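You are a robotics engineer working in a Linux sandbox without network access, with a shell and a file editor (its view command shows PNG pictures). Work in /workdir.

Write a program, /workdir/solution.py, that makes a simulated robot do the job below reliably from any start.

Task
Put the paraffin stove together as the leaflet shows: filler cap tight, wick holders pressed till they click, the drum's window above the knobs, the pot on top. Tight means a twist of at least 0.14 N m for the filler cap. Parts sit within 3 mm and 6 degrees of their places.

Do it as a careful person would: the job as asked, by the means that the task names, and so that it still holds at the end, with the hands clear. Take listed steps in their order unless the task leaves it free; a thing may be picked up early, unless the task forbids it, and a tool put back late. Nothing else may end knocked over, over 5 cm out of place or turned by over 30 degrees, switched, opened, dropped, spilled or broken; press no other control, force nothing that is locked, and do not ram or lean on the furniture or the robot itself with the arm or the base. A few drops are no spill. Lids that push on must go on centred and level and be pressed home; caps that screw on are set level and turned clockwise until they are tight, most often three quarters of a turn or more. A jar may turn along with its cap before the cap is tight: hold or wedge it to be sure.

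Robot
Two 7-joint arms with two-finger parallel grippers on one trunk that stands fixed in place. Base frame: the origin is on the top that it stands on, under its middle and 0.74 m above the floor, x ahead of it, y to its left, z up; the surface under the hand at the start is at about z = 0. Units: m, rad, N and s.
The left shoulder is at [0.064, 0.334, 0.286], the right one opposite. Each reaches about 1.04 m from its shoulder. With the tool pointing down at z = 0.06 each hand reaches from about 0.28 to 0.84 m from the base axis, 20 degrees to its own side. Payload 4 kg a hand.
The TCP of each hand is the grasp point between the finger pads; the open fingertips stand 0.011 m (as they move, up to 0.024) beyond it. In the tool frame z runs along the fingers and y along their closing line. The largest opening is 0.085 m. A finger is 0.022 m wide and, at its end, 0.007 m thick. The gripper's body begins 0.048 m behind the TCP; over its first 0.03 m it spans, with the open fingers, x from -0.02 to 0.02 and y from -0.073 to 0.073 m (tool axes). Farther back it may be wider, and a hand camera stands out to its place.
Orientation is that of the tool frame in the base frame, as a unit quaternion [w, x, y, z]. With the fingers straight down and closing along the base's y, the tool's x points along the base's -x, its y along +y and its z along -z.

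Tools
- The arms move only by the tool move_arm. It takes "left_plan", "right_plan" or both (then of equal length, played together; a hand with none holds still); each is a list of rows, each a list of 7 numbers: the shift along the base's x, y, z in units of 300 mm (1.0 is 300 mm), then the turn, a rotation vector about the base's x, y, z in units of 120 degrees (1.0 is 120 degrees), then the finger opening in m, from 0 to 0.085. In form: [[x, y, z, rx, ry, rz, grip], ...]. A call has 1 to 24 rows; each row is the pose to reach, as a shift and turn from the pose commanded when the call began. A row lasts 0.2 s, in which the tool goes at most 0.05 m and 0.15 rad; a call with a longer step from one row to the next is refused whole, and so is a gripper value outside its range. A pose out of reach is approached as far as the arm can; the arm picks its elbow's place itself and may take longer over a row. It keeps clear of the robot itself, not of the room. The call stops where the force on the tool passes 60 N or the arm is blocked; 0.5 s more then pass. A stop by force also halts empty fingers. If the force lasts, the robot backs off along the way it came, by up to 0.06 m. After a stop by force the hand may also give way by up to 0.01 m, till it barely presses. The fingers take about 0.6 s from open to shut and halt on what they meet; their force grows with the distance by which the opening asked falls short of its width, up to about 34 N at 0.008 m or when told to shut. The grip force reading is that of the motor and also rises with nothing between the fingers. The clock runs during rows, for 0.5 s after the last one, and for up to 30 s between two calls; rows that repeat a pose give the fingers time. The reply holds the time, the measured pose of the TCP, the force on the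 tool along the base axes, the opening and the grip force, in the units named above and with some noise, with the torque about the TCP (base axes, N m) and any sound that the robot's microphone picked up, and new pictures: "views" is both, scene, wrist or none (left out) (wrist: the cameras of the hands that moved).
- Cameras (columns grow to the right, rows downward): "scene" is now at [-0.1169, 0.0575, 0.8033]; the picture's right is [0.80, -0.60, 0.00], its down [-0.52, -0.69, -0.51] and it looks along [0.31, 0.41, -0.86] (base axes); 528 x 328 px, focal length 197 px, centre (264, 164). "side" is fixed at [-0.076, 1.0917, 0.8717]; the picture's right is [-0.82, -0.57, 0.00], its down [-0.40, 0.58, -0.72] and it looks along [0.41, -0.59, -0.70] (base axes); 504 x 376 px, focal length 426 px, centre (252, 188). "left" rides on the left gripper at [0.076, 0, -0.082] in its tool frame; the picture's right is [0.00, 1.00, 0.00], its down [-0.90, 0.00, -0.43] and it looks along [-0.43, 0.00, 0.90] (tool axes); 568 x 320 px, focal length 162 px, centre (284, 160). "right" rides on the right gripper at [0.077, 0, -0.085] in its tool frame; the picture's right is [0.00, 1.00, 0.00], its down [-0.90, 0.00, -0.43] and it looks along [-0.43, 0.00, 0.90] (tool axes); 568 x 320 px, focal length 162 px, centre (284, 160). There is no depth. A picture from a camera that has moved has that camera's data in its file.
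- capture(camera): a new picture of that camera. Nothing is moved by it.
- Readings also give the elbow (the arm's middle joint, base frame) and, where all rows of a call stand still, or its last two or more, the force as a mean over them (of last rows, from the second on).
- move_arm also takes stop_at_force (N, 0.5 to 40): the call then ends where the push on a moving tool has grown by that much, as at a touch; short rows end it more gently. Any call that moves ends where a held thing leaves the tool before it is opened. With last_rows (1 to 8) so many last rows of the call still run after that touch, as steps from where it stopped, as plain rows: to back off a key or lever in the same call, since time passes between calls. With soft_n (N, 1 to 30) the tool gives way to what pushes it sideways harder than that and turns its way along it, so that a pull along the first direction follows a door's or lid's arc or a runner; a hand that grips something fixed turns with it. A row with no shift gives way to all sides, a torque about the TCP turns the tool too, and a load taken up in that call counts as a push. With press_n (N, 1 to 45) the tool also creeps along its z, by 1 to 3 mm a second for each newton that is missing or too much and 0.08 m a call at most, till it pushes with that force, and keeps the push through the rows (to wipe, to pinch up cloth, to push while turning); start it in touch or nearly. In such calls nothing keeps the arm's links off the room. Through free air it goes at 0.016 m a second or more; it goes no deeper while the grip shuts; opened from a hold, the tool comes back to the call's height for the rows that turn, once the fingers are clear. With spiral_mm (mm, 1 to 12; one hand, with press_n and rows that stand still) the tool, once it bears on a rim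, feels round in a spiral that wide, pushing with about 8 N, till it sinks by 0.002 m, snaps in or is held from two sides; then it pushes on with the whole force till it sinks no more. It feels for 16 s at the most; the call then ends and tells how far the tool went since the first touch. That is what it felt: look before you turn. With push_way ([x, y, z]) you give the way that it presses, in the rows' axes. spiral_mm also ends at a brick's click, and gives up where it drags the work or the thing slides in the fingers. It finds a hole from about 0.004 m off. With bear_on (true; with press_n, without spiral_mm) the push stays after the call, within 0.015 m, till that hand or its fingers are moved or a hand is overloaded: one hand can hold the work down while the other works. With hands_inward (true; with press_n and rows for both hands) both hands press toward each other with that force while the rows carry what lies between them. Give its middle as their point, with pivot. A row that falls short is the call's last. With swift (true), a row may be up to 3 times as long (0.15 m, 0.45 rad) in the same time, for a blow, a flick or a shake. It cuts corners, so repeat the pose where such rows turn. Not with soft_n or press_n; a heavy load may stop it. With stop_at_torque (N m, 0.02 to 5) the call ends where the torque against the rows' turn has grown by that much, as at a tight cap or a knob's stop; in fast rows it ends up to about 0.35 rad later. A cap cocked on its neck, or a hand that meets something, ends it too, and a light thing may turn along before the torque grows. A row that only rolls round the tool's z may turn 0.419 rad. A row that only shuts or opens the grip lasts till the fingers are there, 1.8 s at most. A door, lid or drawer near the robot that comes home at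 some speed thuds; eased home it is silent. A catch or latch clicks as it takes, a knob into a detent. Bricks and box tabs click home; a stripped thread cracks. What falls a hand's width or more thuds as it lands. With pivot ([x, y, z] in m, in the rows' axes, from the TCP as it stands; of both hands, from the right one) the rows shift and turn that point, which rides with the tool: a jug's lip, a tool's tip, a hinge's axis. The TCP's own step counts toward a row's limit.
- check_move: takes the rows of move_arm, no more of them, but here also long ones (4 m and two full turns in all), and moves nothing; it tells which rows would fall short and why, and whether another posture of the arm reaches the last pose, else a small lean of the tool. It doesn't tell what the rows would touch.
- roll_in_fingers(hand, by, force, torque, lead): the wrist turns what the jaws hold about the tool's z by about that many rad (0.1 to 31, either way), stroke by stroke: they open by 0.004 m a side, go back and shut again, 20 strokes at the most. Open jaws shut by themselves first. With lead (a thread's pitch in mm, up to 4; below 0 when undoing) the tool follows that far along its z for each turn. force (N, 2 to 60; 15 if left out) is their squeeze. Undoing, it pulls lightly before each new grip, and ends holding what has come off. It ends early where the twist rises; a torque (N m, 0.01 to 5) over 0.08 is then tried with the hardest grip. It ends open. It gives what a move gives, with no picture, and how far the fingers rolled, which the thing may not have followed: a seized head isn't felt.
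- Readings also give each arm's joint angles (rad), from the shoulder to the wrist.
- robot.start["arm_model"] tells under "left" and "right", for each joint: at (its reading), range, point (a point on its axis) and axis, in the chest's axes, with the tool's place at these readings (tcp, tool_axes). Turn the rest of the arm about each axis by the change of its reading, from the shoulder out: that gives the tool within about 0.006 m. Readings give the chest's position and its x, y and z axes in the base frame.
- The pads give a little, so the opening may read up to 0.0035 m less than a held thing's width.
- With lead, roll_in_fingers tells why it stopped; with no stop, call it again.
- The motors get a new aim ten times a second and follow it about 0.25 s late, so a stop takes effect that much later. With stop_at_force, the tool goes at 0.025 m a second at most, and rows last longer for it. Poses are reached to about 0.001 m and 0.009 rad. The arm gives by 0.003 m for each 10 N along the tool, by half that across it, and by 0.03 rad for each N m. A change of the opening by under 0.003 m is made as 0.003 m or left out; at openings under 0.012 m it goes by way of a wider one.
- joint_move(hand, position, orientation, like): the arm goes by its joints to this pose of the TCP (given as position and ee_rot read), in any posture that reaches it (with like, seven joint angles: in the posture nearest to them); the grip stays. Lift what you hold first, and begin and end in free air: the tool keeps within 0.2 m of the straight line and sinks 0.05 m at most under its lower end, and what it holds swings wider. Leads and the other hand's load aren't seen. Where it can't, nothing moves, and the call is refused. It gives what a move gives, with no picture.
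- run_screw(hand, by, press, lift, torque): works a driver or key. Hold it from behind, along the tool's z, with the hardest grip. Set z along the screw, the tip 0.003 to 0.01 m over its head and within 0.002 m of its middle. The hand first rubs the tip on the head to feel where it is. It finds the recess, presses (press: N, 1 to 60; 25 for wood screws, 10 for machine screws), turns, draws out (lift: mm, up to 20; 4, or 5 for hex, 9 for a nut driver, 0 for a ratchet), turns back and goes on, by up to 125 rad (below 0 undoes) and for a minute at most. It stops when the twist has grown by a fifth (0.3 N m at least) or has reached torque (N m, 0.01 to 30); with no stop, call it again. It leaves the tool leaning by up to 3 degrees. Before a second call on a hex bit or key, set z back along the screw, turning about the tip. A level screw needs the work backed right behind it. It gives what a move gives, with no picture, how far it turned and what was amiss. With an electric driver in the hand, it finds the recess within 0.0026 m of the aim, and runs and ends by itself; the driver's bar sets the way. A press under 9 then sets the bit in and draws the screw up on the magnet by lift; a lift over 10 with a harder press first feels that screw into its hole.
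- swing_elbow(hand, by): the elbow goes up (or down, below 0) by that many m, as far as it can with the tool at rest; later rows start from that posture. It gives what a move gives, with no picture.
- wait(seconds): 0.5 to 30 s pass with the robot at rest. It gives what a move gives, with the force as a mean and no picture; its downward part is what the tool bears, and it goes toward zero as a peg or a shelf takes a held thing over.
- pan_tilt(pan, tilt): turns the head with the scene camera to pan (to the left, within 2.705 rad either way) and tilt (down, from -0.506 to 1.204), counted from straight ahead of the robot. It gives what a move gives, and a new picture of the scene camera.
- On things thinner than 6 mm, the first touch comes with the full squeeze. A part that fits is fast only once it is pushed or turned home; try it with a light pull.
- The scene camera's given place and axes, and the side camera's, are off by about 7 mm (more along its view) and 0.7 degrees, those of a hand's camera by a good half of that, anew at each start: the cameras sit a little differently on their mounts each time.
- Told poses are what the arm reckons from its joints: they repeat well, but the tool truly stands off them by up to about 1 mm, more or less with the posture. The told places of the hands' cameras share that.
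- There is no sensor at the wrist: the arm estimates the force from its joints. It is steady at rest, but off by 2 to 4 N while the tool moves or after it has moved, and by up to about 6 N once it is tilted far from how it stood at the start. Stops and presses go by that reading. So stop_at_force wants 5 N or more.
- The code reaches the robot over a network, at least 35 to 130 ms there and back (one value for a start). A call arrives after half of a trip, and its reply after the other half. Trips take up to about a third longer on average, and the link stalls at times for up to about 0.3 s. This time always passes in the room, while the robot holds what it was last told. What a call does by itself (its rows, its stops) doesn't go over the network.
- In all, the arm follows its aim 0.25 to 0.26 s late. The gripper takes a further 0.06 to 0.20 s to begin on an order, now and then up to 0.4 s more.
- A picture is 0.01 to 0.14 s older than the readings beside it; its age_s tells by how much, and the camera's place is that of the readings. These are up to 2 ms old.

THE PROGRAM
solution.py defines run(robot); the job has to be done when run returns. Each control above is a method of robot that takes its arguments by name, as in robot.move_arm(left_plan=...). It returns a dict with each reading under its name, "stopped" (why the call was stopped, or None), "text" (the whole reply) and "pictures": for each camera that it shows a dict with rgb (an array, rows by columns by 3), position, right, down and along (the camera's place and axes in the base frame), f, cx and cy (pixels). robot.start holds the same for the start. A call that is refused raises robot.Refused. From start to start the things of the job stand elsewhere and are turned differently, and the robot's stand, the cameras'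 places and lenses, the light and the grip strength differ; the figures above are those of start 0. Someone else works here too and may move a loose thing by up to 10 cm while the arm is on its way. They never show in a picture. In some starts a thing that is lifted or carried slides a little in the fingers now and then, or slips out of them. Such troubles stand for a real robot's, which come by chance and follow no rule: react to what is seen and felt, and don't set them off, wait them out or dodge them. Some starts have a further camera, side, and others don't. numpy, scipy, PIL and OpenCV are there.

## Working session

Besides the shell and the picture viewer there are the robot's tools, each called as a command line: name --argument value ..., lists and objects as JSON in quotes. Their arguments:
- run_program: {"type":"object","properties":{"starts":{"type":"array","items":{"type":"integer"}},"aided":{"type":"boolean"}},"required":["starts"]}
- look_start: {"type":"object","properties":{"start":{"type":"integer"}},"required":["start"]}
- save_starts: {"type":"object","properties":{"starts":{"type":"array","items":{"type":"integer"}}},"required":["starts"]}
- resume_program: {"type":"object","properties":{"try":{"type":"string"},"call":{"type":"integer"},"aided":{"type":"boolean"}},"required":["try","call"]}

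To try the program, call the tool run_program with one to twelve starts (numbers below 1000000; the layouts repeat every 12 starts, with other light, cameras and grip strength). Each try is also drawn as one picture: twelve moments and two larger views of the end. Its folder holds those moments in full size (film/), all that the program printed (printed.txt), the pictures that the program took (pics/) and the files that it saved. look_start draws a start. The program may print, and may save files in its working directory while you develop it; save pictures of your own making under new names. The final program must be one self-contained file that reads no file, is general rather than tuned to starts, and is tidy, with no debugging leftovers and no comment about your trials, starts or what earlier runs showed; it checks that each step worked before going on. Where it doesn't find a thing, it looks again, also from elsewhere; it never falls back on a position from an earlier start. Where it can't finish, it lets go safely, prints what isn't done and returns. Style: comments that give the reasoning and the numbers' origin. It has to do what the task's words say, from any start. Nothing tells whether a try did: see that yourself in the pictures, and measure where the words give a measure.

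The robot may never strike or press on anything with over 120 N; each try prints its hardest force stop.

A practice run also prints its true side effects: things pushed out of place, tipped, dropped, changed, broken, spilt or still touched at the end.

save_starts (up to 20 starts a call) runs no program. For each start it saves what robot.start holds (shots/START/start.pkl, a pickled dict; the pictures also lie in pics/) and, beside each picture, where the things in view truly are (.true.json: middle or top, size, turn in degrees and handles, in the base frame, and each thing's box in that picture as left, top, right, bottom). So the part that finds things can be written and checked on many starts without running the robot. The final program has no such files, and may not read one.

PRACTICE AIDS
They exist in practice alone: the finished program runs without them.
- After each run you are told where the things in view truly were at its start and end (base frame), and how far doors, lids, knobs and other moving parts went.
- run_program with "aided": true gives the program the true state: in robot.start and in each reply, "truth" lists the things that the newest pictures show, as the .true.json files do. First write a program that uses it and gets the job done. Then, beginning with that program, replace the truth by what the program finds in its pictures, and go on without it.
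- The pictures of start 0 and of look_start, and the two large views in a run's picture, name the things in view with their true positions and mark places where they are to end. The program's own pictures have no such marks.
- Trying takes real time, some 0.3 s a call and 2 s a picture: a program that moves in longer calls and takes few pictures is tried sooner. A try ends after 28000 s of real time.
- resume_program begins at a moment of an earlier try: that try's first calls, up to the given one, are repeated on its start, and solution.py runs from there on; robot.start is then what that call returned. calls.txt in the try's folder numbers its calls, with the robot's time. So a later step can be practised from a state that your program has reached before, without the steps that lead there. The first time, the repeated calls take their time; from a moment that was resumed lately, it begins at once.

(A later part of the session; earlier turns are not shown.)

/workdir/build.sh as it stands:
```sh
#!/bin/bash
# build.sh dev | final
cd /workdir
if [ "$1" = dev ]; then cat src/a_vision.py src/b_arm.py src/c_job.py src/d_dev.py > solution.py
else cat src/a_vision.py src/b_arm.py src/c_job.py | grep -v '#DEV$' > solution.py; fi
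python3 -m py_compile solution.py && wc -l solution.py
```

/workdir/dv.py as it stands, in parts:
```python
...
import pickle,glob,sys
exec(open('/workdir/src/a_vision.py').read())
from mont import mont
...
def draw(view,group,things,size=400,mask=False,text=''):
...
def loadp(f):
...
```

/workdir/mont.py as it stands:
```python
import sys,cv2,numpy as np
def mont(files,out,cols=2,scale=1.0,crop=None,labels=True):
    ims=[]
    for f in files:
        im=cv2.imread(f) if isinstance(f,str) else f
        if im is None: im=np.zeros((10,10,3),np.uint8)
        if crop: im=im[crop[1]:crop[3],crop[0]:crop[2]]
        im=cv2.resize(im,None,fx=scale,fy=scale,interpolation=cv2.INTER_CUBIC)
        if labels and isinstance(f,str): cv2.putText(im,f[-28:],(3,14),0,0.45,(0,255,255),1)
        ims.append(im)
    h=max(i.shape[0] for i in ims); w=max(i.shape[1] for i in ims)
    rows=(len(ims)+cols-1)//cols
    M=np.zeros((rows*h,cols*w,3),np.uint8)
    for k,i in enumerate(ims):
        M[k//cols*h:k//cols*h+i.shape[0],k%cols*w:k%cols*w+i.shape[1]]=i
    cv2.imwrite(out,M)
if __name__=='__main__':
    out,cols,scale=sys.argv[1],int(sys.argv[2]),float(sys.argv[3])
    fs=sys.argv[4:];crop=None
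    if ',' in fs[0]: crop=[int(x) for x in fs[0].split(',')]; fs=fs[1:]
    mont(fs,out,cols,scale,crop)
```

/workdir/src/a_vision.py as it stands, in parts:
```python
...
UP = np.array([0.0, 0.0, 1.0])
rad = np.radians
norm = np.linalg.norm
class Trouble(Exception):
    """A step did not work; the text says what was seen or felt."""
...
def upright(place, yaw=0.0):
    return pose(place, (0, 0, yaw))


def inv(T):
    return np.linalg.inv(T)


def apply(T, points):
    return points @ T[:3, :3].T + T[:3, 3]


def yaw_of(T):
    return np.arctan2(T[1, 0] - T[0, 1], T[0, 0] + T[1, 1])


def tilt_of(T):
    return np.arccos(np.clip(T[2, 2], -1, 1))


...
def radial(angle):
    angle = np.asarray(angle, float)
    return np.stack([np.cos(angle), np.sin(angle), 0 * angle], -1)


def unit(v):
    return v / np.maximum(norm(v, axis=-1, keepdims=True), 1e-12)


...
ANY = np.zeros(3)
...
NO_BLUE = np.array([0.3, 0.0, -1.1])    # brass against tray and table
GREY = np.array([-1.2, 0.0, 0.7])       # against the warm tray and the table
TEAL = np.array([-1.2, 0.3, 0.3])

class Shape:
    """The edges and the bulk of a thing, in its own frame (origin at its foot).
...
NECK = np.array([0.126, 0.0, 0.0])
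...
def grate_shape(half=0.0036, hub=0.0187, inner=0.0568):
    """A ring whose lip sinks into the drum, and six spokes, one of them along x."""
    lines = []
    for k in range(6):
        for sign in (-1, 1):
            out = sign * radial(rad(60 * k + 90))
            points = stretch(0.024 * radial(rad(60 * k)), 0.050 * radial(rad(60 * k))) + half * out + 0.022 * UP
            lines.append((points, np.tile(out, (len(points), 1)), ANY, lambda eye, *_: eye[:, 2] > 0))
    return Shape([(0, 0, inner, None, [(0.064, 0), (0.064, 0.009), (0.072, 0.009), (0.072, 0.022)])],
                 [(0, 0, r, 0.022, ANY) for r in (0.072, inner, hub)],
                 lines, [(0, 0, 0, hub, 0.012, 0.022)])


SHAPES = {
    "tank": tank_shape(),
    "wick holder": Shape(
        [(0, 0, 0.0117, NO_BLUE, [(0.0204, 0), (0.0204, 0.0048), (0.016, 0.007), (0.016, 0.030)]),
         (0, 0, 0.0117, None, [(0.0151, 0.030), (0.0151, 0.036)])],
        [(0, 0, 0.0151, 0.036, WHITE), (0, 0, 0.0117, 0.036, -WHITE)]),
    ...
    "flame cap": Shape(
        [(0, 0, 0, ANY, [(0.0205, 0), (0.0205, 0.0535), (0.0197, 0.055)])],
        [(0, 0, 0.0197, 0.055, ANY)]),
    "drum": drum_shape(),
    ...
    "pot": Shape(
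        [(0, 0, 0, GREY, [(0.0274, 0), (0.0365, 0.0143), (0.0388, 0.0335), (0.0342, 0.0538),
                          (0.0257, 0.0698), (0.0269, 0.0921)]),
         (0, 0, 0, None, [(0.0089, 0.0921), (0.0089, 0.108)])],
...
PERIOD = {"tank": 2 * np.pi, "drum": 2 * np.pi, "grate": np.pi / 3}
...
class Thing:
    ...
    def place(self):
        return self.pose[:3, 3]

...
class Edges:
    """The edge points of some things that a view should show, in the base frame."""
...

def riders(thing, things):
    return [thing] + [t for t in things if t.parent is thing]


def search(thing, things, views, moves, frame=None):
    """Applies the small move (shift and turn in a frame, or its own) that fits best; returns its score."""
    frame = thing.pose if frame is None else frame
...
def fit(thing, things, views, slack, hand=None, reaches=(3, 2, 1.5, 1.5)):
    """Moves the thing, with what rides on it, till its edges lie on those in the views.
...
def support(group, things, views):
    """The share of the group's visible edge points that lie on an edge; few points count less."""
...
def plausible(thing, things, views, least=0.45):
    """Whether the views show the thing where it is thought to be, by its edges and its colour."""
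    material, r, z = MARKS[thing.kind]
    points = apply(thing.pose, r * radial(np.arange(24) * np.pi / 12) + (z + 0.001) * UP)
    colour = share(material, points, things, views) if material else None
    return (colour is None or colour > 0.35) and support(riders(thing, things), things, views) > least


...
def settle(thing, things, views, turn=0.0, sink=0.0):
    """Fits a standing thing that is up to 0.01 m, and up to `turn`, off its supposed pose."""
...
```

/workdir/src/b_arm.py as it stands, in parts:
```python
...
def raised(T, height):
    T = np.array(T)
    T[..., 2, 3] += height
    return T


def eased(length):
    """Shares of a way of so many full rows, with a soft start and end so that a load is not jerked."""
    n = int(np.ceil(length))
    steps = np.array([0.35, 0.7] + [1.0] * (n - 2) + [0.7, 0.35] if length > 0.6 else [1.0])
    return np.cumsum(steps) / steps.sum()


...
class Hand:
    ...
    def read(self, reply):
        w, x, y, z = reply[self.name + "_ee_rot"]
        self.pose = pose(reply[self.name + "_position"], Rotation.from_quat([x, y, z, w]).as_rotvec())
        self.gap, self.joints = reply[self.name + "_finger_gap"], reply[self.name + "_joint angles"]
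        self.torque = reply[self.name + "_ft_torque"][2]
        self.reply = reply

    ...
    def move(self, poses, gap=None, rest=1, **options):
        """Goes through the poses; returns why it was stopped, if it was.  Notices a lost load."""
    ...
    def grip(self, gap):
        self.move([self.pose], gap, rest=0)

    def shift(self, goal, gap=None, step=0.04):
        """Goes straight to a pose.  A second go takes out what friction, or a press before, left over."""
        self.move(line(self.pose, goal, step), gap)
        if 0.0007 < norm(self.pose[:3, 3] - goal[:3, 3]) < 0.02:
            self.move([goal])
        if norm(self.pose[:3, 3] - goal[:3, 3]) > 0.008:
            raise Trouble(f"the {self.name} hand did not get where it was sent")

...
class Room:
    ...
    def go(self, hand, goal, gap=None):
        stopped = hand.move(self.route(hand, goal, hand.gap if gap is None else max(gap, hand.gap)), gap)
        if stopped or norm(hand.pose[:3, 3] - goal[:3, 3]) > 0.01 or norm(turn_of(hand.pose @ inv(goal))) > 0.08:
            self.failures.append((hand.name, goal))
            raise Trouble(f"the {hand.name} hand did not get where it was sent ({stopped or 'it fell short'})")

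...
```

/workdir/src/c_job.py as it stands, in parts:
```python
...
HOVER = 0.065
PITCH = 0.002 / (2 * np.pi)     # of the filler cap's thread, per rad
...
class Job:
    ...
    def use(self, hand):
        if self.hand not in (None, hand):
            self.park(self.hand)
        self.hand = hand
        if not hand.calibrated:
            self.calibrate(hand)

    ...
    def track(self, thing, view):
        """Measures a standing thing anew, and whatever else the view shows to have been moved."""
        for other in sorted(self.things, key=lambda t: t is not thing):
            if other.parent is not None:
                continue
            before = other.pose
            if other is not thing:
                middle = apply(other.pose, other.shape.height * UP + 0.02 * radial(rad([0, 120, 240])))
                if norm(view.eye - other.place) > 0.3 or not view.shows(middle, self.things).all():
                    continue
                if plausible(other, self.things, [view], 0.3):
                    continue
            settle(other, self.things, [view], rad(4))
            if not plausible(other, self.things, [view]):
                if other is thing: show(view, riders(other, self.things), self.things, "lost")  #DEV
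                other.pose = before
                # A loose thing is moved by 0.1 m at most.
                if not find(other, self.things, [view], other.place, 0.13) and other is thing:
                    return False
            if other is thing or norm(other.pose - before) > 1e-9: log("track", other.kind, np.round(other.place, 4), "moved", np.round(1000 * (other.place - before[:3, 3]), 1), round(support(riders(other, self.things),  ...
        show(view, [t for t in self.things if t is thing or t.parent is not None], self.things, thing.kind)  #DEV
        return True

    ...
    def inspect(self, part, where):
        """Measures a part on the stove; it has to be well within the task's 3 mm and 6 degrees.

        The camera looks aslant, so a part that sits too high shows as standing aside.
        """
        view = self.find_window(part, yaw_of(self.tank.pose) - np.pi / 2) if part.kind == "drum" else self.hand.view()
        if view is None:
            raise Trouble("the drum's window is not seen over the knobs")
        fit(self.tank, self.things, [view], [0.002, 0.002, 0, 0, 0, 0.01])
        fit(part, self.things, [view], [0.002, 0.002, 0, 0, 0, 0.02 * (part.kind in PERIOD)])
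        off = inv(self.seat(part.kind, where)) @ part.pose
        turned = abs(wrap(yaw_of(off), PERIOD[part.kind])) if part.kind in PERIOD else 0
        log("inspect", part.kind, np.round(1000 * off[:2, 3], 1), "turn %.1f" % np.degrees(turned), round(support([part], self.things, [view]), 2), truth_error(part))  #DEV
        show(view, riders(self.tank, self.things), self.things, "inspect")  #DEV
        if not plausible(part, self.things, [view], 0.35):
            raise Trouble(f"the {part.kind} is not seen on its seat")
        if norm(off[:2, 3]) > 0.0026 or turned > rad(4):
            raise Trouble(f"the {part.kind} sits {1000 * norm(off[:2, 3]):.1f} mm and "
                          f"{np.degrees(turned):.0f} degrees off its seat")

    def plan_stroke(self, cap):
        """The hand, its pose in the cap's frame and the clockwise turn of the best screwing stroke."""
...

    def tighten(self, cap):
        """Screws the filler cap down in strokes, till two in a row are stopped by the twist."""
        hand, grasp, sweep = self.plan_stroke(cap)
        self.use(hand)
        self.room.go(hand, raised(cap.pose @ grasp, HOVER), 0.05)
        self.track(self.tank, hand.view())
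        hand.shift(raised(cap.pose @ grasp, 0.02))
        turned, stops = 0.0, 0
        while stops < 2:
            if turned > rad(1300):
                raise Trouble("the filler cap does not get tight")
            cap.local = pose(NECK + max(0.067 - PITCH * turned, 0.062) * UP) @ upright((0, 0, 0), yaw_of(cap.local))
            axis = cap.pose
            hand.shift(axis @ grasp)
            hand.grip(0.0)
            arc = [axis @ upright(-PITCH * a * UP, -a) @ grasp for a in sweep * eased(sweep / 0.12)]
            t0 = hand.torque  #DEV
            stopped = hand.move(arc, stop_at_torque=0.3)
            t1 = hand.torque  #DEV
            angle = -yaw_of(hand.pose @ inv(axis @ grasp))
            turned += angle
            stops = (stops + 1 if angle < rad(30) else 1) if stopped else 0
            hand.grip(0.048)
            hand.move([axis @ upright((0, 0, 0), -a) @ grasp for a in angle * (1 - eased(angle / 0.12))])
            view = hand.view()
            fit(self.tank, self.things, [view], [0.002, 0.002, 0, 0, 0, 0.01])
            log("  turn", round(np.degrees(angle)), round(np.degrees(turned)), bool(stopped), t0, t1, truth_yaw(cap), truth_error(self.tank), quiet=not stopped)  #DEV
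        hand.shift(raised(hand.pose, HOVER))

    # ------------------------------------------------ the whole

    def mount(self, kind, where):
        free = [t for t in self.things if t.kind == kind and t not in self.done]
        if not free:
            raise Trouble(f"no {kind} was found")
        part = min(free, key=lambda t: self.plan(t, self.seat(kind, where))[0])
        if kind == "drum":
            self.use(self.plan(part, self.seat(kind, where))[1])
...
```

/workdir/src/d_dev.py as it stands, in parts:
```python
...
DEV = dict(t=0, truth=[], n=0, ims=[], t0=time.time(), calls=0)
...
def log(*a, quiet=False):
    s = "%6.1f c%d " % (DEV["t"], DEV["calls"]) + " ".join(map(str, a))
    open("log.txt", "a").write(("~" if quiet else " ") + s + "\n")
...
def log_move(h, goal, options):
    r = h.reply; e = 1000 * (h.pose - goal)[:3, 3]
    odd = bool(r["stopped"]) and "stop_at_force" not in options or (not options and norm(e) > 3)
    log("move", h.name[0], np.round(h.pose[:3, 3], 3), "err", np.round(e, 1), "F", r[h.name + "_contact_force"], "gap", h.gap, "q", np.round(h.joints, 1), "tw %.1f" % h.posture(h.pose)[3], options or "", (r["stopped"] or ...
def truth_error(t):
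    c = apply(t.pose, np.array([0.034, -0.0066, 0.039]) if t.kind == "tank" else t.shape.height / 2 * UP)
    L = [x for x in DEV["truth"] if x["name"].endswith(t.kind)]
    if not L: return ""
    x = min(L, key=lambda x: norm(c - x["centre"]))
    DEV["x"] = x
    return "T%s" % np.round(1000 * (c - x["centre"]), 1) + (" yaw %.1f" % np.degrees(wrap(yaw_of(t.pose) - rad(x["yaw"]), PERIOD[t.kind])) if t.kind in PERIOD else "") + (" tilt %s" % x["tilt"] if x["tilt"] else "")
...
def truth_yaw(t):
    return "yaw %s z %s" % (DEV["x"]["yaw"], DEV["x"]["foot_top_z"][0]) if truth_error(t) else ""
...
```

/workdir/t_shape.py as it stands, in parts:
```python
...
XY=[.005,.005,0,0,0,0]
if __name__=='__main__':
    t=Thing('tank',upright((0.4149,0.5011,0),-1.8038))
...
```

View /workdir/runs/013_start2/film.png

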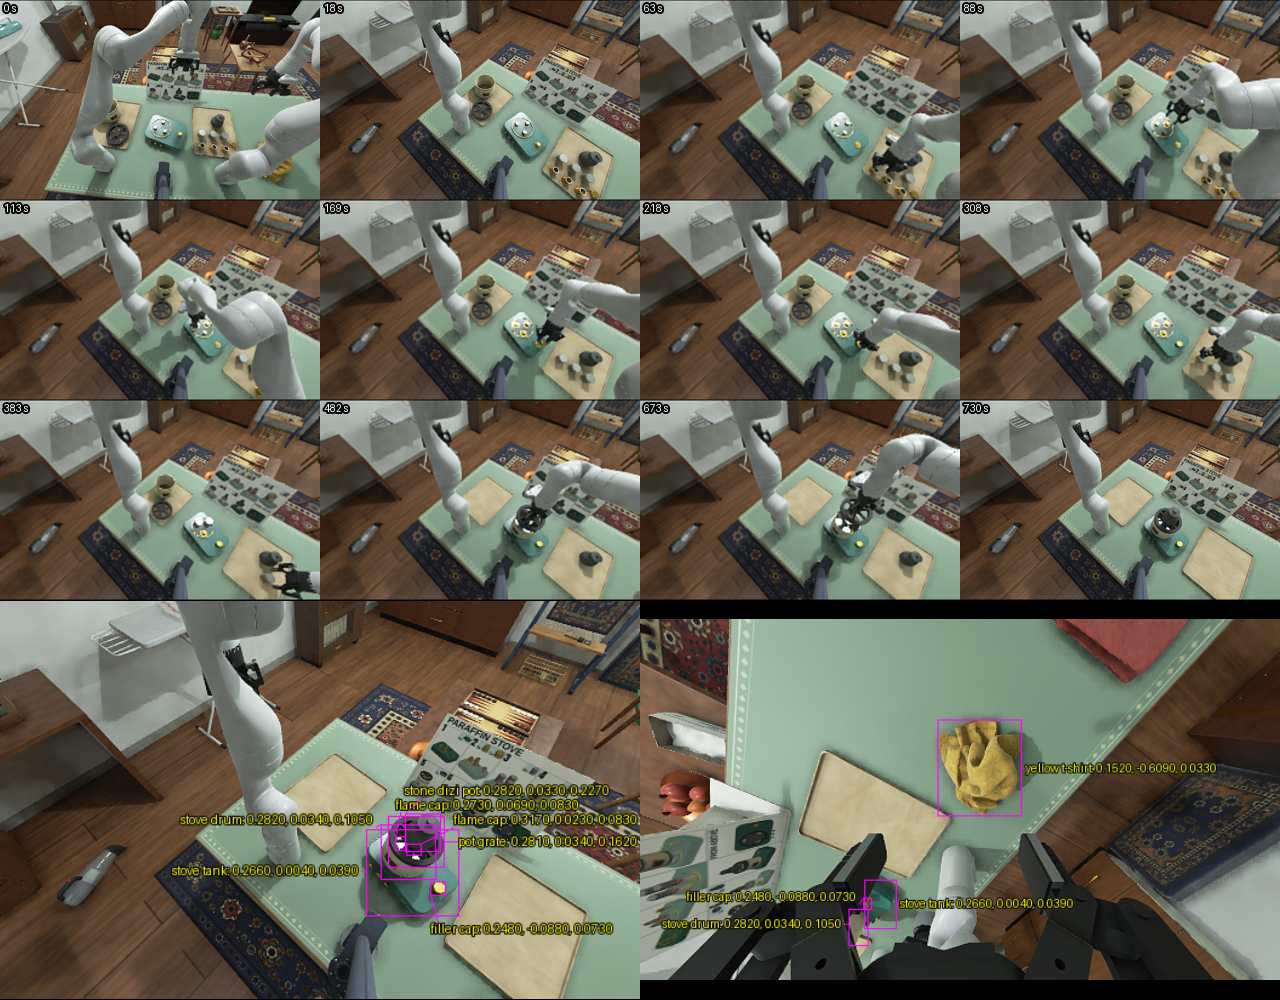

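```bash
cd /workdir; ls runs/013_start2/o/*lost.jpg | head -3; ls runs/013_start2/o/*.jpg | tail -12 | tr '\n' ' '; L=($(ls runs/013_start2/o/*lost.jpg)); I=($(ls runs/013_start2/o/*inspect.jpg)); T=($(ls runs/013_start2/o/*tank.jpg)); python3 mont.py /tmp/m.png 2 0.9 150,0,1000,520 ${L[0]} ${I[5]} ${I[7]} ${T[-1]} ${I[-2]} ${I[-1]}
```

```text
runs/013_start2/o/074_lost.jpg
runs/013_start2/o/076_lost.jpg
runs/013_start2/o/078_lost.jpg
runs/013_start2/o/134_tank.jpg runs/013_start2/o/135_trouble.jpg runs/013_start2/o/136_tank.jpg runs/013_start2/o/137_tank.jpg runs/013_start2/o/138_inspect.jpg runs/013_start2/o/139_pot.jpg runs/013_start2/o/140_pot.jpg runs/013_start2/o/141_pot.jpg runs/013_start2/o/142_shut.jpg runs/013_start2/o/143_tank.jpg runs/013_start2/o/144_tank.jpg runs/013_start2/o/145_inspect.jpg 
```

View /tmp/m.png

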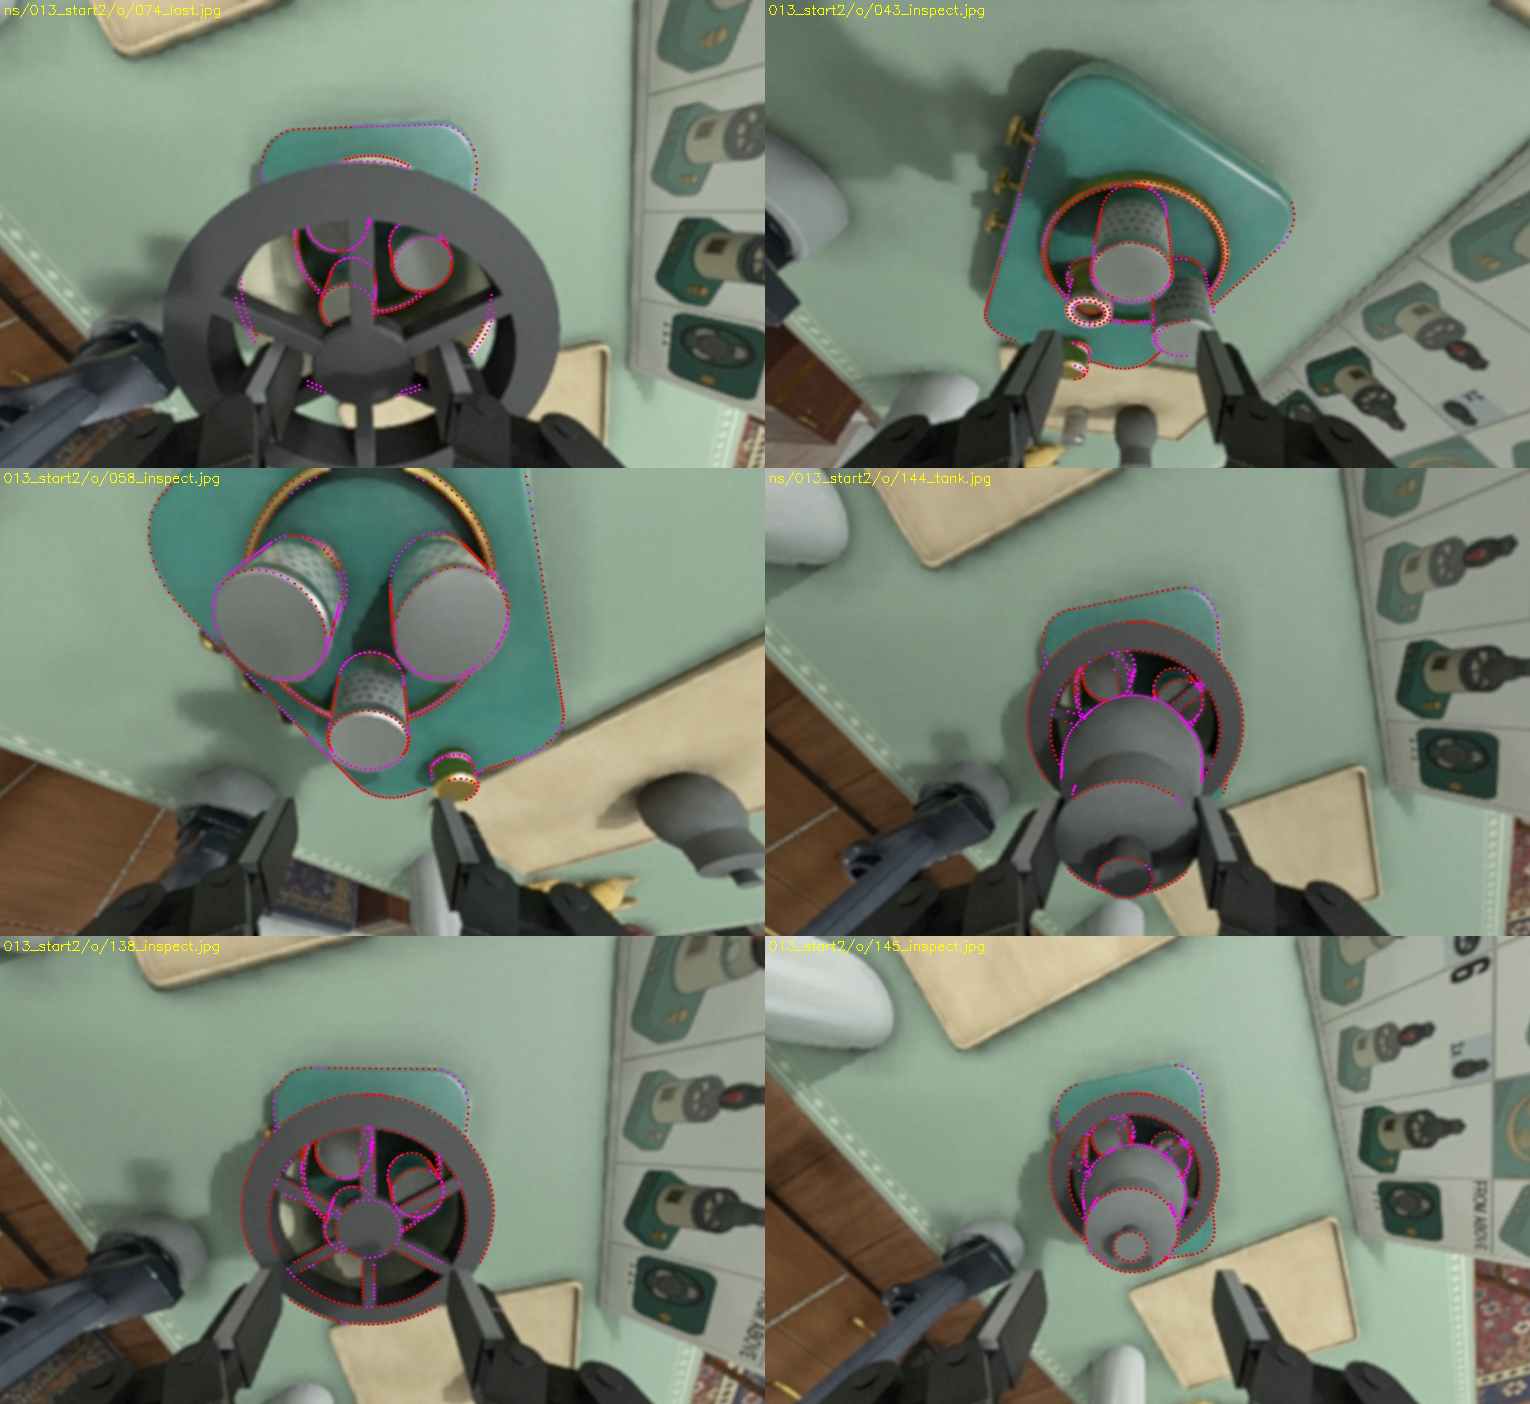

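```bash
cd /workdir; sed -n 154,159p runs/013_start2/calls.txt; cat > solution.py <<'E'
import numpy as np
def run(robot):
    def turn(deg, n, **k):
        rows=[[0,0,0,0,0,-deg*(i+1)/n/120,0.0] for i in range(n)]
        return robot.move_arm(right_plan=rows+rows[-1:]*2, **k)
    def say(tag, r):
        t=[x for x in r.get("truth",[]) if "filler" in x["name"]]; k=[x for x in r.get("truth",[]) if "tank" in x["name"]]
        print(tag, r["right_ft_torque"][2], r["right_finger_force"], "q7", r["right_joint angles"][6], [(x["yaw"], x["foot_top_z"][0]) for x in t], [x["yaw"] for x in k], r.get("heard") or "")
    say(0, turn(60, 10, views="wrist"))
    for i in range(18):
        say(60+3*i+3, turn(3, 1, views="wrist"))
    r=robot.move_arm(right_plan=[[0,0,0,0,0,0,0.05]]*3, views="wrist"); say("open", r)
    print([x for x in r["truth"] if "filler" in x["name"]])
E
```

```text
154 281.1 s move_arm
155 281.1 s capture
156 282.2 s move_arm
157 283.8 s move_arm
158 288.4 s move_arm
159 289.5 s move_arm
```

resume_program --try "013_start2" --call 157 --aided true

```text
start 2: the program ran to its end; ended at 309 s after 20 calls; force stops 0; side effects: none; picture: runs/014_start2/film.png
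truly, at the start (base frame, m): stove tank middle [0.266, 0.004, 0.039], turned -106.0 degrees; flame cap middle [0.273, -0.226, 0.034], turned -92.0 degrees; flame cap middle [0.27, -0.295, 0.034], turned -92.0 degrees; flame cap middle [0.268, -0.365, 0.034], turned -92.0 degrees; stove drum middle [0.378, 0.405, 0.061], turned -44.0 degrees; pot grate middle [0.232, 0.313, 0.017], turned -94.0 degrees; stone dizi pot middle [0.369, -0.341, 0.06], turned -92.0 degrees; wick holder middle [0.198, -0.223, 0.024], turned -92.0 degrees; wick holder middle [0.196, -0.293, 0.024], turned -92.0 degrees; wick holder middle [0.193, -0.362, 0.024], turned -92.0 degrees; filler cap middle [0.226, -0.421, 0.017], turned -92.0 degrees; stove leaflet middle [0.629, -0.036, 0.133], turned -90.0 degrees; right stove tray middle [0.325, -0.32, 0.007], turned -92.0 degrees; yellow t-shirt middle [0.152, -0.609, 0.033], its own corners (two of the hem, then the upper outer ends) [[0.087, -0.604, 0.001], [0.125, -0.613, 0.001], [0.176, -0.702, 0.001], [0.102, -0.53, 0.001]], the middle of its top edge [0.248, -0.625, 0.002], 22% lying open
truly, at the end (base frame, m): stove tank middle [0.266, 0.004, 0.039], turned -106.0 degrees; flame cap middle [0.273, -0.226, 0.034], turned -92.0 degrees; flame cap middle [0.27, -0.295, 0.034], turned -92.0 degrees; flame cap middle [0.268, -0.365, 0.034], turned -92.0 degrees; stove drum middle [0.378, 0.405, 0.061], turned -44.0 degrees; pot grate middle [0.232, 0.313, 0.017], turned -94.0 degrees; stone dizi pot middle [0.369, -0.341, 0.06], turned -92.0 degrees; wick holder middle [0.318, 0.023, 0.068], turned -127.0 degrees; wick holder middle [0.274, 0.069, 0.068], turned -7.0 degrees; wick holder middle [0.256, 0.008, 0.068], turned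 -38.0 degrees; filler cap middle [0.248, -0.088, 0.073], turned -179.0 degrees; right stove tray middle [0.325, -0.32, 0.007], turned -92.0 degrees; stove leaflet middle [0.629, -0.036, 0.133], turned -90.0 degrees
0 0.0 26.4 q7 0.374 [(-139.0, 0.062)] [-106.0] 
63 0.11 25.7 q7 0.337 [(-142.0, 0.062)] [-106.0] 
66 0.14 26.0 q7 0.295 [(-145.0, 0.062)] [-106.0] 
69 0.09 26.0 q7 0.257 [(-147.0, 0.062)] [-106.0] 
72 0.11 25.2 q7 0.216 [(-150.0, 0.062)] [-106.0] 
75 0.09 26.1 q7 0.171 [(-154.0, 0.062)] [-106.0] 
78 0.07 25.5 q7 0.129 [(-157.0, 0.062)] [-106.0] 
81 0.07 25.8 q7 0.091 [(-160.0, 0.062)] [-106.0] 
84 0.12 26.4 q7 0.049 [(-163.0, 0.062)] [-106.0] 
87 0.26 26.3 q7 0.009 [(-165.0, 0.062)] [-106.0] 
90 0.29 25.8 q7 -0.01 [(-168.0, 0.062)] [-106.0] 
93 0.32 26.0 q7 -0.054 [(-171.0, 0.062)] [-106.0] 
96 0.29 26.4 q7 -0.094 [(-174.0, 0.062)] [-106.0] 
99 0.15 25.4 q7 -0.133 [(-177.0, 0.062)] [-106.0] 
102 0.19 26.0 q7 -0.176 [(-179.0, 0.062)] [-106.0] 
105 0.49 26.1 q7 -0.218 [(-179.0, 0.062)] [-106.0] 
108 0.36 25.6 q7 -0.255 [(-179.0, 0.062)] [-106.0] 
111 0.5 26.3 q7 -0.3 [(-179.0, 0.062)] [-106.0] 
114 0.39 26.0 q7 -0.344 [(-179.0, 0.062)] [-106.0] 
open -0.04 0.0 q7 -0.353 [(-179.0, 0.062)] [-106.0] 
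[{'name': 'filler cap', 'centre': [0.248, -0.088, 0.073], 'size': [0.033, 0.033, 0.021], 'yaw': -179.0, 'tilt': 0, 'foot_top_z': [0.062, 0.083]}]
```

```bash
cd /workdir
cat > t_stat.py <<'E'
"fit errors vs truth over saved dev pickles: python3 t_stat.py kind tag glob"
from dv import *
def truth_pose(t,v):
    c=apply(t.pose,t.shape.height/2*UP);L=[x for x in v.truth if x['name'].endswith(t.kind)]
    if not L: return None
    x=min(L,key=lambda x:norm(c-x['centre']));return np.array(x['centre'])
def cases(kind,tag,pat):
    for f in sorted(glob.glob(pat+'/o/*_%s.pkl'%tag)):
        v,things=loadp(f)
        c=[t for t in things if t.kind==kind]
        if tag=='inspect': c=[t for t in c if t.parent is not None and t.parent is things[0]]
        elif tag in('tank','shut'): c=[t for t in c if t.parent is not None and t.parent is not things[0]]
        else: c=[t for t in c if t.parent is None and t in v.group]
        for t in c:
            p=truth_pose(t,v)
            if p is not None and tilt_of(t.pose)<0.03: yield v,things,t,p
def stat(kind,tag,C,label=''):
    E,S=[],[]
    for v,things,t,p in C:
        for u in things: u.shape=SHAPES[u.kind]
        keep=t.pose;t.pose=upright([p[0],p[1],t.place[2]],yaw_of(t.pose))
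        fit(t,things,[v],[0.002,0.002,0,0,0,0.02*(kind in PERIOD)])
        d=(t.place-p)[:2];r=unit((t.place-v.eye)[:2]);E.append([1000*d@r,1000*np.cross(np.r_[r,0],np.r_[d,0])[2]]);S.append(support([t],things,[v]));t.pose=keep
    E=np.array(E)
    if len(E): print(label,kind,tag,len(E),'away/side mean',E.mean(0).round(2),'sd',E.std(0).round(2),'max',norm(E,axis=1).max().round(1),'support min/med',np.min(S).round(2),np.median(S).round(2))
if __name__=='__main__':
    pat='runs/01[23]_*'
    for kind in ('flame cap','pot','filler cap','wick holder'):
        for tag in (kind.replace(' ',''),'tank','inspect'):
            C=list(cases(kind,tag,pat));base=SHAPES[kind];stat(kind,tag,C,'base')
            alts={'flame cap':[Shape([(0,0,0,ANY,[(0.0205,0),(0.0205,z0),(r,0.055)])],[(0,0,r,z,ANY)]) for z0,r,z in ((0.0535,0.0205,0.054),(0.0535,0.019,0.055))]+[Shape([(0,0,0,ANY,[(0.0205,0),(0.0205,0.0535),(0.0197,0.055),(0,0.055)])],[])],
                  'pot':[Shape([(0,0,0,ANY,base.lathes[0][4]),base.lathes[1]],base.rings)]}.get(kind,[])
            for i,a in enumerate(alts):
                SHAPES[kind]=a;stat(kind,tag,C,' alt%d'%i)
            SHAPES[kind]=base
E
python3 t_stat.py
```

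```text
base flame cap flamecap 21 away/side mean [0.09 0.06] sd [0.38 0.27] max 1.1 support min/med 0.65 0.74Traceback (most recent call last):
  File "/workdir/t_stat.py", line 32, in <module>
    'pot':[Shape([(0,0,0,ANY,base.lathes[0][4]),base.lathes[1]],base.rings)]}.get(kind,[])
                                                ~~~~~~~~~~~^^^
IndexError: list index out of range
```

```bash
cd /workdir; sed -i "s/base.lathes\[0\]\[4\]),base.lathes\[1\]\]/base.lathes[0][4]),base.lathes[-1]]/" t_stat.py; python3 t_stat.py
```

```text
base flame cap flamecap 21 away/side mean [0.09 0.06] sd [0.38 0.27] max 1.1 support min/med 0.65 0.74
 alt0 flame cap flamecap 21 away/side mean [-0.39  0.04] sd [0.31 0.3 ] max 1.2 support min/med 0.58 0.75
 alt1 flame cap flamecap 21 away/side mean [0.05 0.06] sd [0.32 0.3 ] max 0.8 support min/med 0.52 0.71
 alt2 flame cap flamecap 21 away/side mean [-0.12  0.06] sd [0.35 0.3 ] max 0.9 support min/med 0.66 0.77
base flame cap tank 19 away/side mean [ 0.29 -0.07] sd [0.84 0.45] max 1.6 support min/med 0.43 0.8
 alt0 flame cap tank 19 away/side mean [-0.2  0. ] sd [0.56 0.38] max 1.2 support min/med 0.51 0.7
 alt1 flame cap tank 19 away/side mean [ 0.37 -0.09] sd [0.62 0.44] max 1.4 support min/med 0.48 0.71
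 alt2 flame cap tank 19 away/side mean [ 0.22 -0.03] sd [0.72 0.44] max 1.4 support min/med 0.54 0.8
base flame cap inspect 35 away/side mean [-0.2  -0.03] sd [1.   0.92] max 4.1 support min/med 0.0 0.66
 alt0 flame cap inspect 35 away/side mean [-0.25 -0.04] sd [0.74 0.8 ] max 4.0 support min/med 0.0 0.7
 alt1 flame cap inspect 35 away/side mean [-0.01 -0.04] sd [1.09 0.99] max 4.0 support min/med 0.0 0.58
 alt2 flame cap inspect 35 away/side mean [-0.15 -0.03] sd [0.98 0.82] max 3.9 support min/med 0.0 0.66
base pot pot 6 away/side mean [ 0.1  -0.31] sd [0.09 0.13] max 0.5 support min/med 0.78 0.85
 alt0 pot pot 6 away/side mean [ 0.12 -0.33] sd [0.08 0.13] max 0.5 support min/med 0.77 0.9
base pot tank 4 away/side mean [ 0.12 -0.1 ] sd [0.42 0.31] max 0.8 support min/med 0.29 0.33
 alt0 pot tank 4 away/side mean [-0.17  0.07] sd [0.53 0.39] max 0.9 support min/med 0.73 0.8
base pot inspect 2 away/side mean [-0.13 -0.3 ] sd [0.34 0.31] max 0.6 support min/med 0.39 0.4
 alt0 pot inspect 2 away/side mean [-0.24 -0.09] sd [0.32 0.33] max 0.6 support min/med 0.87 0.88
base filler cap fillercap 8 away/side mean [ 0.59 -0.01] sd [0.37 0.21] max 1.3 support min/med 0.71 0.76
base filler cap tank 5 away/side mean [ 1.84 -0.1 ] sd [0.8  0.27] max 3.3 support min/med 0.59 0.88
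base filler cap inspect 18 away/side mean [ 0.87 -0.53] sd [0.88 1.11] max 3.1 support min/med 0.0 0.56
base wick holder wickholder 23 away/side mean [ 0.25 -0.  ] sd [0.4  0.41] max 1.2 support min/med 0.46 0.78
base wick holder tank 18 away/side mean [ 0.87 -0.08] sd [0.55 0.37] max 2.1 support min/med 0.35 0.58
base wick holder inspect 72 away/side mean [0.07 0.01] sd [0.5  0.39] max 2.4 support min/med 0.0 0.26
```

```bash
cd /workdir; cat > t2.py <<'E'
from t_stat import *
ims=[]
for kind,tags in (('filler cap',('fillercap','shut','tank')),('wick holder',('shut','tank'))):
  for tag in tags:
    C=list(cases(kind,tag,'runs/013_*'))
    for v,things,t,p in C[::max(1,len(C)//3)][:3 if tag=='tank' else 2 if kind[0]=='f' else 1]:
        t.pose=upright([p[0],p[1],p[2]-(0.011 if kind[0]=='f' else 0.018)])
        ims.append(draw(v,[t],things,text=tag,size=380))
mont(ims,'/tmp/m.png',4)
E
python3 t2.py
```

```text
(no output)
```

View /tmp/m.png

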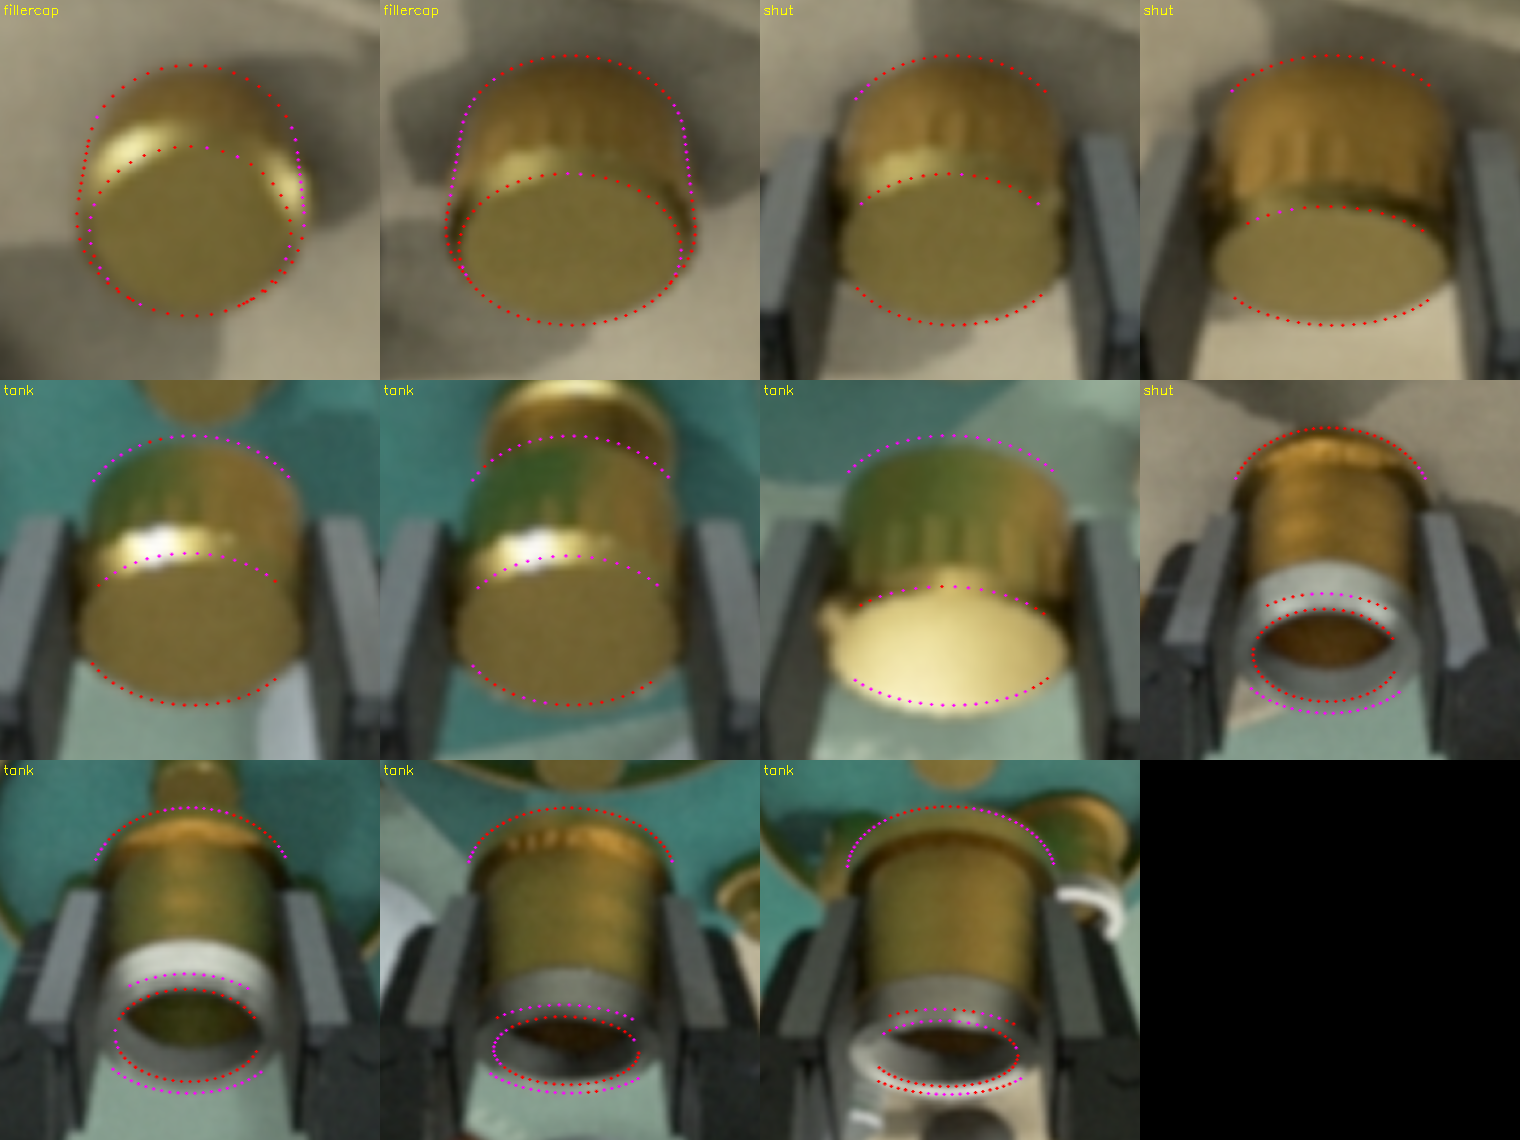

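```bash
cd /workdir && python3 - <<'E'
s=open('src/a_vision.py').read()
s=s.replace('''        [(0, 0, 0, ANY, [(0.0205, 0), (0.0205, 0.0535), (0.0197, 0.055)])],
        [(0, 0, 0.0197, 0.055, ANY)]),''','''        [(0, 0, 0, ANY, [(0.0205, 0), (0.0205, 0.0543)])],
        [(0, 0, 0.0205, 0.0543, ANY)]),''')
s=s.replace("[(0, 0, 0, GREY, [(0.0274, 0)","[(0, 0, 0, ANY, [(0.0274, 0)").replace("                          (0.0257, 0.0698)","                         (0.0257, 0.0698)")
s=s.replace('''GREY = np.array([-1.2, 0.0, 0.7])       # against the warm tray and the table
''','')
s=s.replace('''def riders(thing, things):
    return [thing] + [t for t in things if t.parent is thing]
''','''def riders(thing, things):
    """The thing and what rides on it, but for the burners once the drum keeps them in the dark."""
    group = [t for t in things if t.parent is thing]
    dark = ("wick holder", "flame cap") if any(t.kind == "drum" for t in group) else ()
    return [thing] + [t for t in group if t.kind not in dark]
''')
open('src/a_vision.py','w').write(s)
s=open('src/c_job.py').read()
def swap(a,b,new):
    global s
    i=s.index(a);j=s.index(b,i);s=s[:i]+new+s[j:]
swap('''            settle(other, self.things, [view], rad(4))''','''                if other is thing: show''','''            fit(other, self.things, [view], [0.0015, 0.0015, 0, 0, 0, 0.01 * (other.kind in PERIOD)])
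            if not plausible(other, self.things, [view], 0.6):
                settle(other, self.things, [view], rad(4))
            if not plausible(other, self.things, [view]):
''')
swap('    def tighten(','    # ------------------------------------------------ the whole','''    def tighten(self, cap):
        """Screws the filler cap down in strokes, till it is measured to bear over 0.2 N m.

        The torque reading wanders by up to 0.3 N m while the arm moves, so a stop proves nothing.
        It is followed by a short twist; the reading at rest, less that with open fingers, is sure.
        """
        hand, grasp, sweep = self.plan_stroke(cap)
        self.use(hand)
        self.room.go(hand, raised(cap.pose @ grasp, HOVER), 0.05)
        self.track(self.tank, hand.view())
        hand.shift(raised(cap.pose @ grasp, 0.02))
        turned, borne, stopped = 0.0, 0.0, None
        while borne < 0.2:
            if turned > rad(1300):
                raise Trouble("the filler cap does not get tight")
            cap.local = upright(NECK + max(0.067 - PITCH * turned, 0.062) * UP, yaw_of(cap.local))
            axis, stroke = cap.pose, rad(20) if stopped else sweep
            hand.shift(axis @ grasp)
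            hand.grip(0.0)
            arc = [axis @ upright(-PITCH * a * UP, -a) @ grasp for a in stroke * eased(stroke / 0.12)]
            stopped = hand.move(arc, **{} if stopped else {"stop_at_torque": 0.3})
            angle, holding = -yaw_of(hand.pose @ inv(axis @ grasp)), hand.torque
            hand.grip(0.048)
            turned, borne = turned + angle, hand.torque - holding
            borne = abs(borne)
            hand.move([axis @ upright((0, 0, 0), -a) @ grasp for a in angle * (1 - eased(angle / 0.12))])
            view = hand.view()
            fit(self.tank, self.things, [view], [0.002, 0.002, 0, 0, 0, 0.01])
            log("  turn", round(np.degrees(angle)), round(np.degrees(turned)), bool(stopped), holding, round(borne, 2), truth_yaw(cap), truth_error(self.tank), quiet=not stopped and borne < 0.1)  #DEV
        hand.shift(raised(hand.pose, HOVER))

''')
s=s.replace("if norm(off[:2, 3]) > 0.0026 or","if norm(off[:2, 3]) > 0.003 or")
open('src/c_job.py','w').write(s)
s=open('src/d_dev.py').read()
s=s.replace('[0.034, -0.0066, 0.039]','[0.033, -0.0066, 0.039]')
s=s.replace('odd = bool(r["stopped"]) and "stop_at_force" not in options','odd = bool(r["stopped"]) and not options')
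open('src/d_dev.py','w').write(s)
s=open('src/a_vision.py').read()
s=s.replace('''                 lines, [(0, 0, 0, hub, 0.012, 0.022)])
''','''                 lines, [(0, 0, 0, hub, 0.012, 0.022)] + spokes)
''').replace('''    return Shape([(0, 0, inner, None, [(0.064, 0), (0.064, 0.009)''','''    spokes = [(*(r * radial(rad(60 * k)))[:2], 0, half + 0.0005, 0.012, 0.022)
              for k in range(6) for r in np.arange(0.022, inner, 0.007)]
    return Shape([(0, 0, inner, None, [(0.064, 0), (0.064, 0.009)''')
open('src/a_vision.py','w').write(s)
E
./build.sh dev; cat > t1.py <<'E'
from dv import *
import time
for f in sorted(glob.glob('runs/013_start2/o/*lost.pkl'))[:3]+sorted(glob.glob('runs/013_start*/o/*tank.pkl'))[-5:]:
    v,things=loadp(f);t=things[0];p=t.place;t0=time.time()
    fit(t,things,[v],[0.0015,0.0015,0,0,0,0.01])
    print(f,round(support(riders(t,things),things,[v]),2),len(Edges(v,riders(t,things),things).points),1000*(t.place-p),round(time.time()-t0,2))
E
python3 t1.py
```

```text
1512 solution.py
runs/013_start2/o/074_lost.pkl 0.54 257 [1.8223 0.9212 0.    ] 0.07
runs/013_start2/o/076_lost.pkl 0.55 249 [1.5899 0.8274 0.    ] 0.06
runs/013_start2/o/078_lost.pkl 0.55 254 [1.6189 0.8486 0.    ] 0.07
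runs/013_start2/o/134_tank.pkl 0.53 258 [1.5144 0.8563 0.    ] 0.06
runs/013_start2/o/136_tank.pkl 0.5 256 [1.2791 0.6332 0.    ] 0.06
runs/013_start2/o/137_tank.pkl 0.6 199 [ 1.4165 -0.2245  0.    ] 0.06
runs/013_start2/o/143_tank.pkl 0.71 356 [-0.0167  0.0582  0.    ] 0.08
runs/013_start2/o/144_tank.pkl 0.74 415 [-0.0063  0.0455  0.    ] 0.09
```

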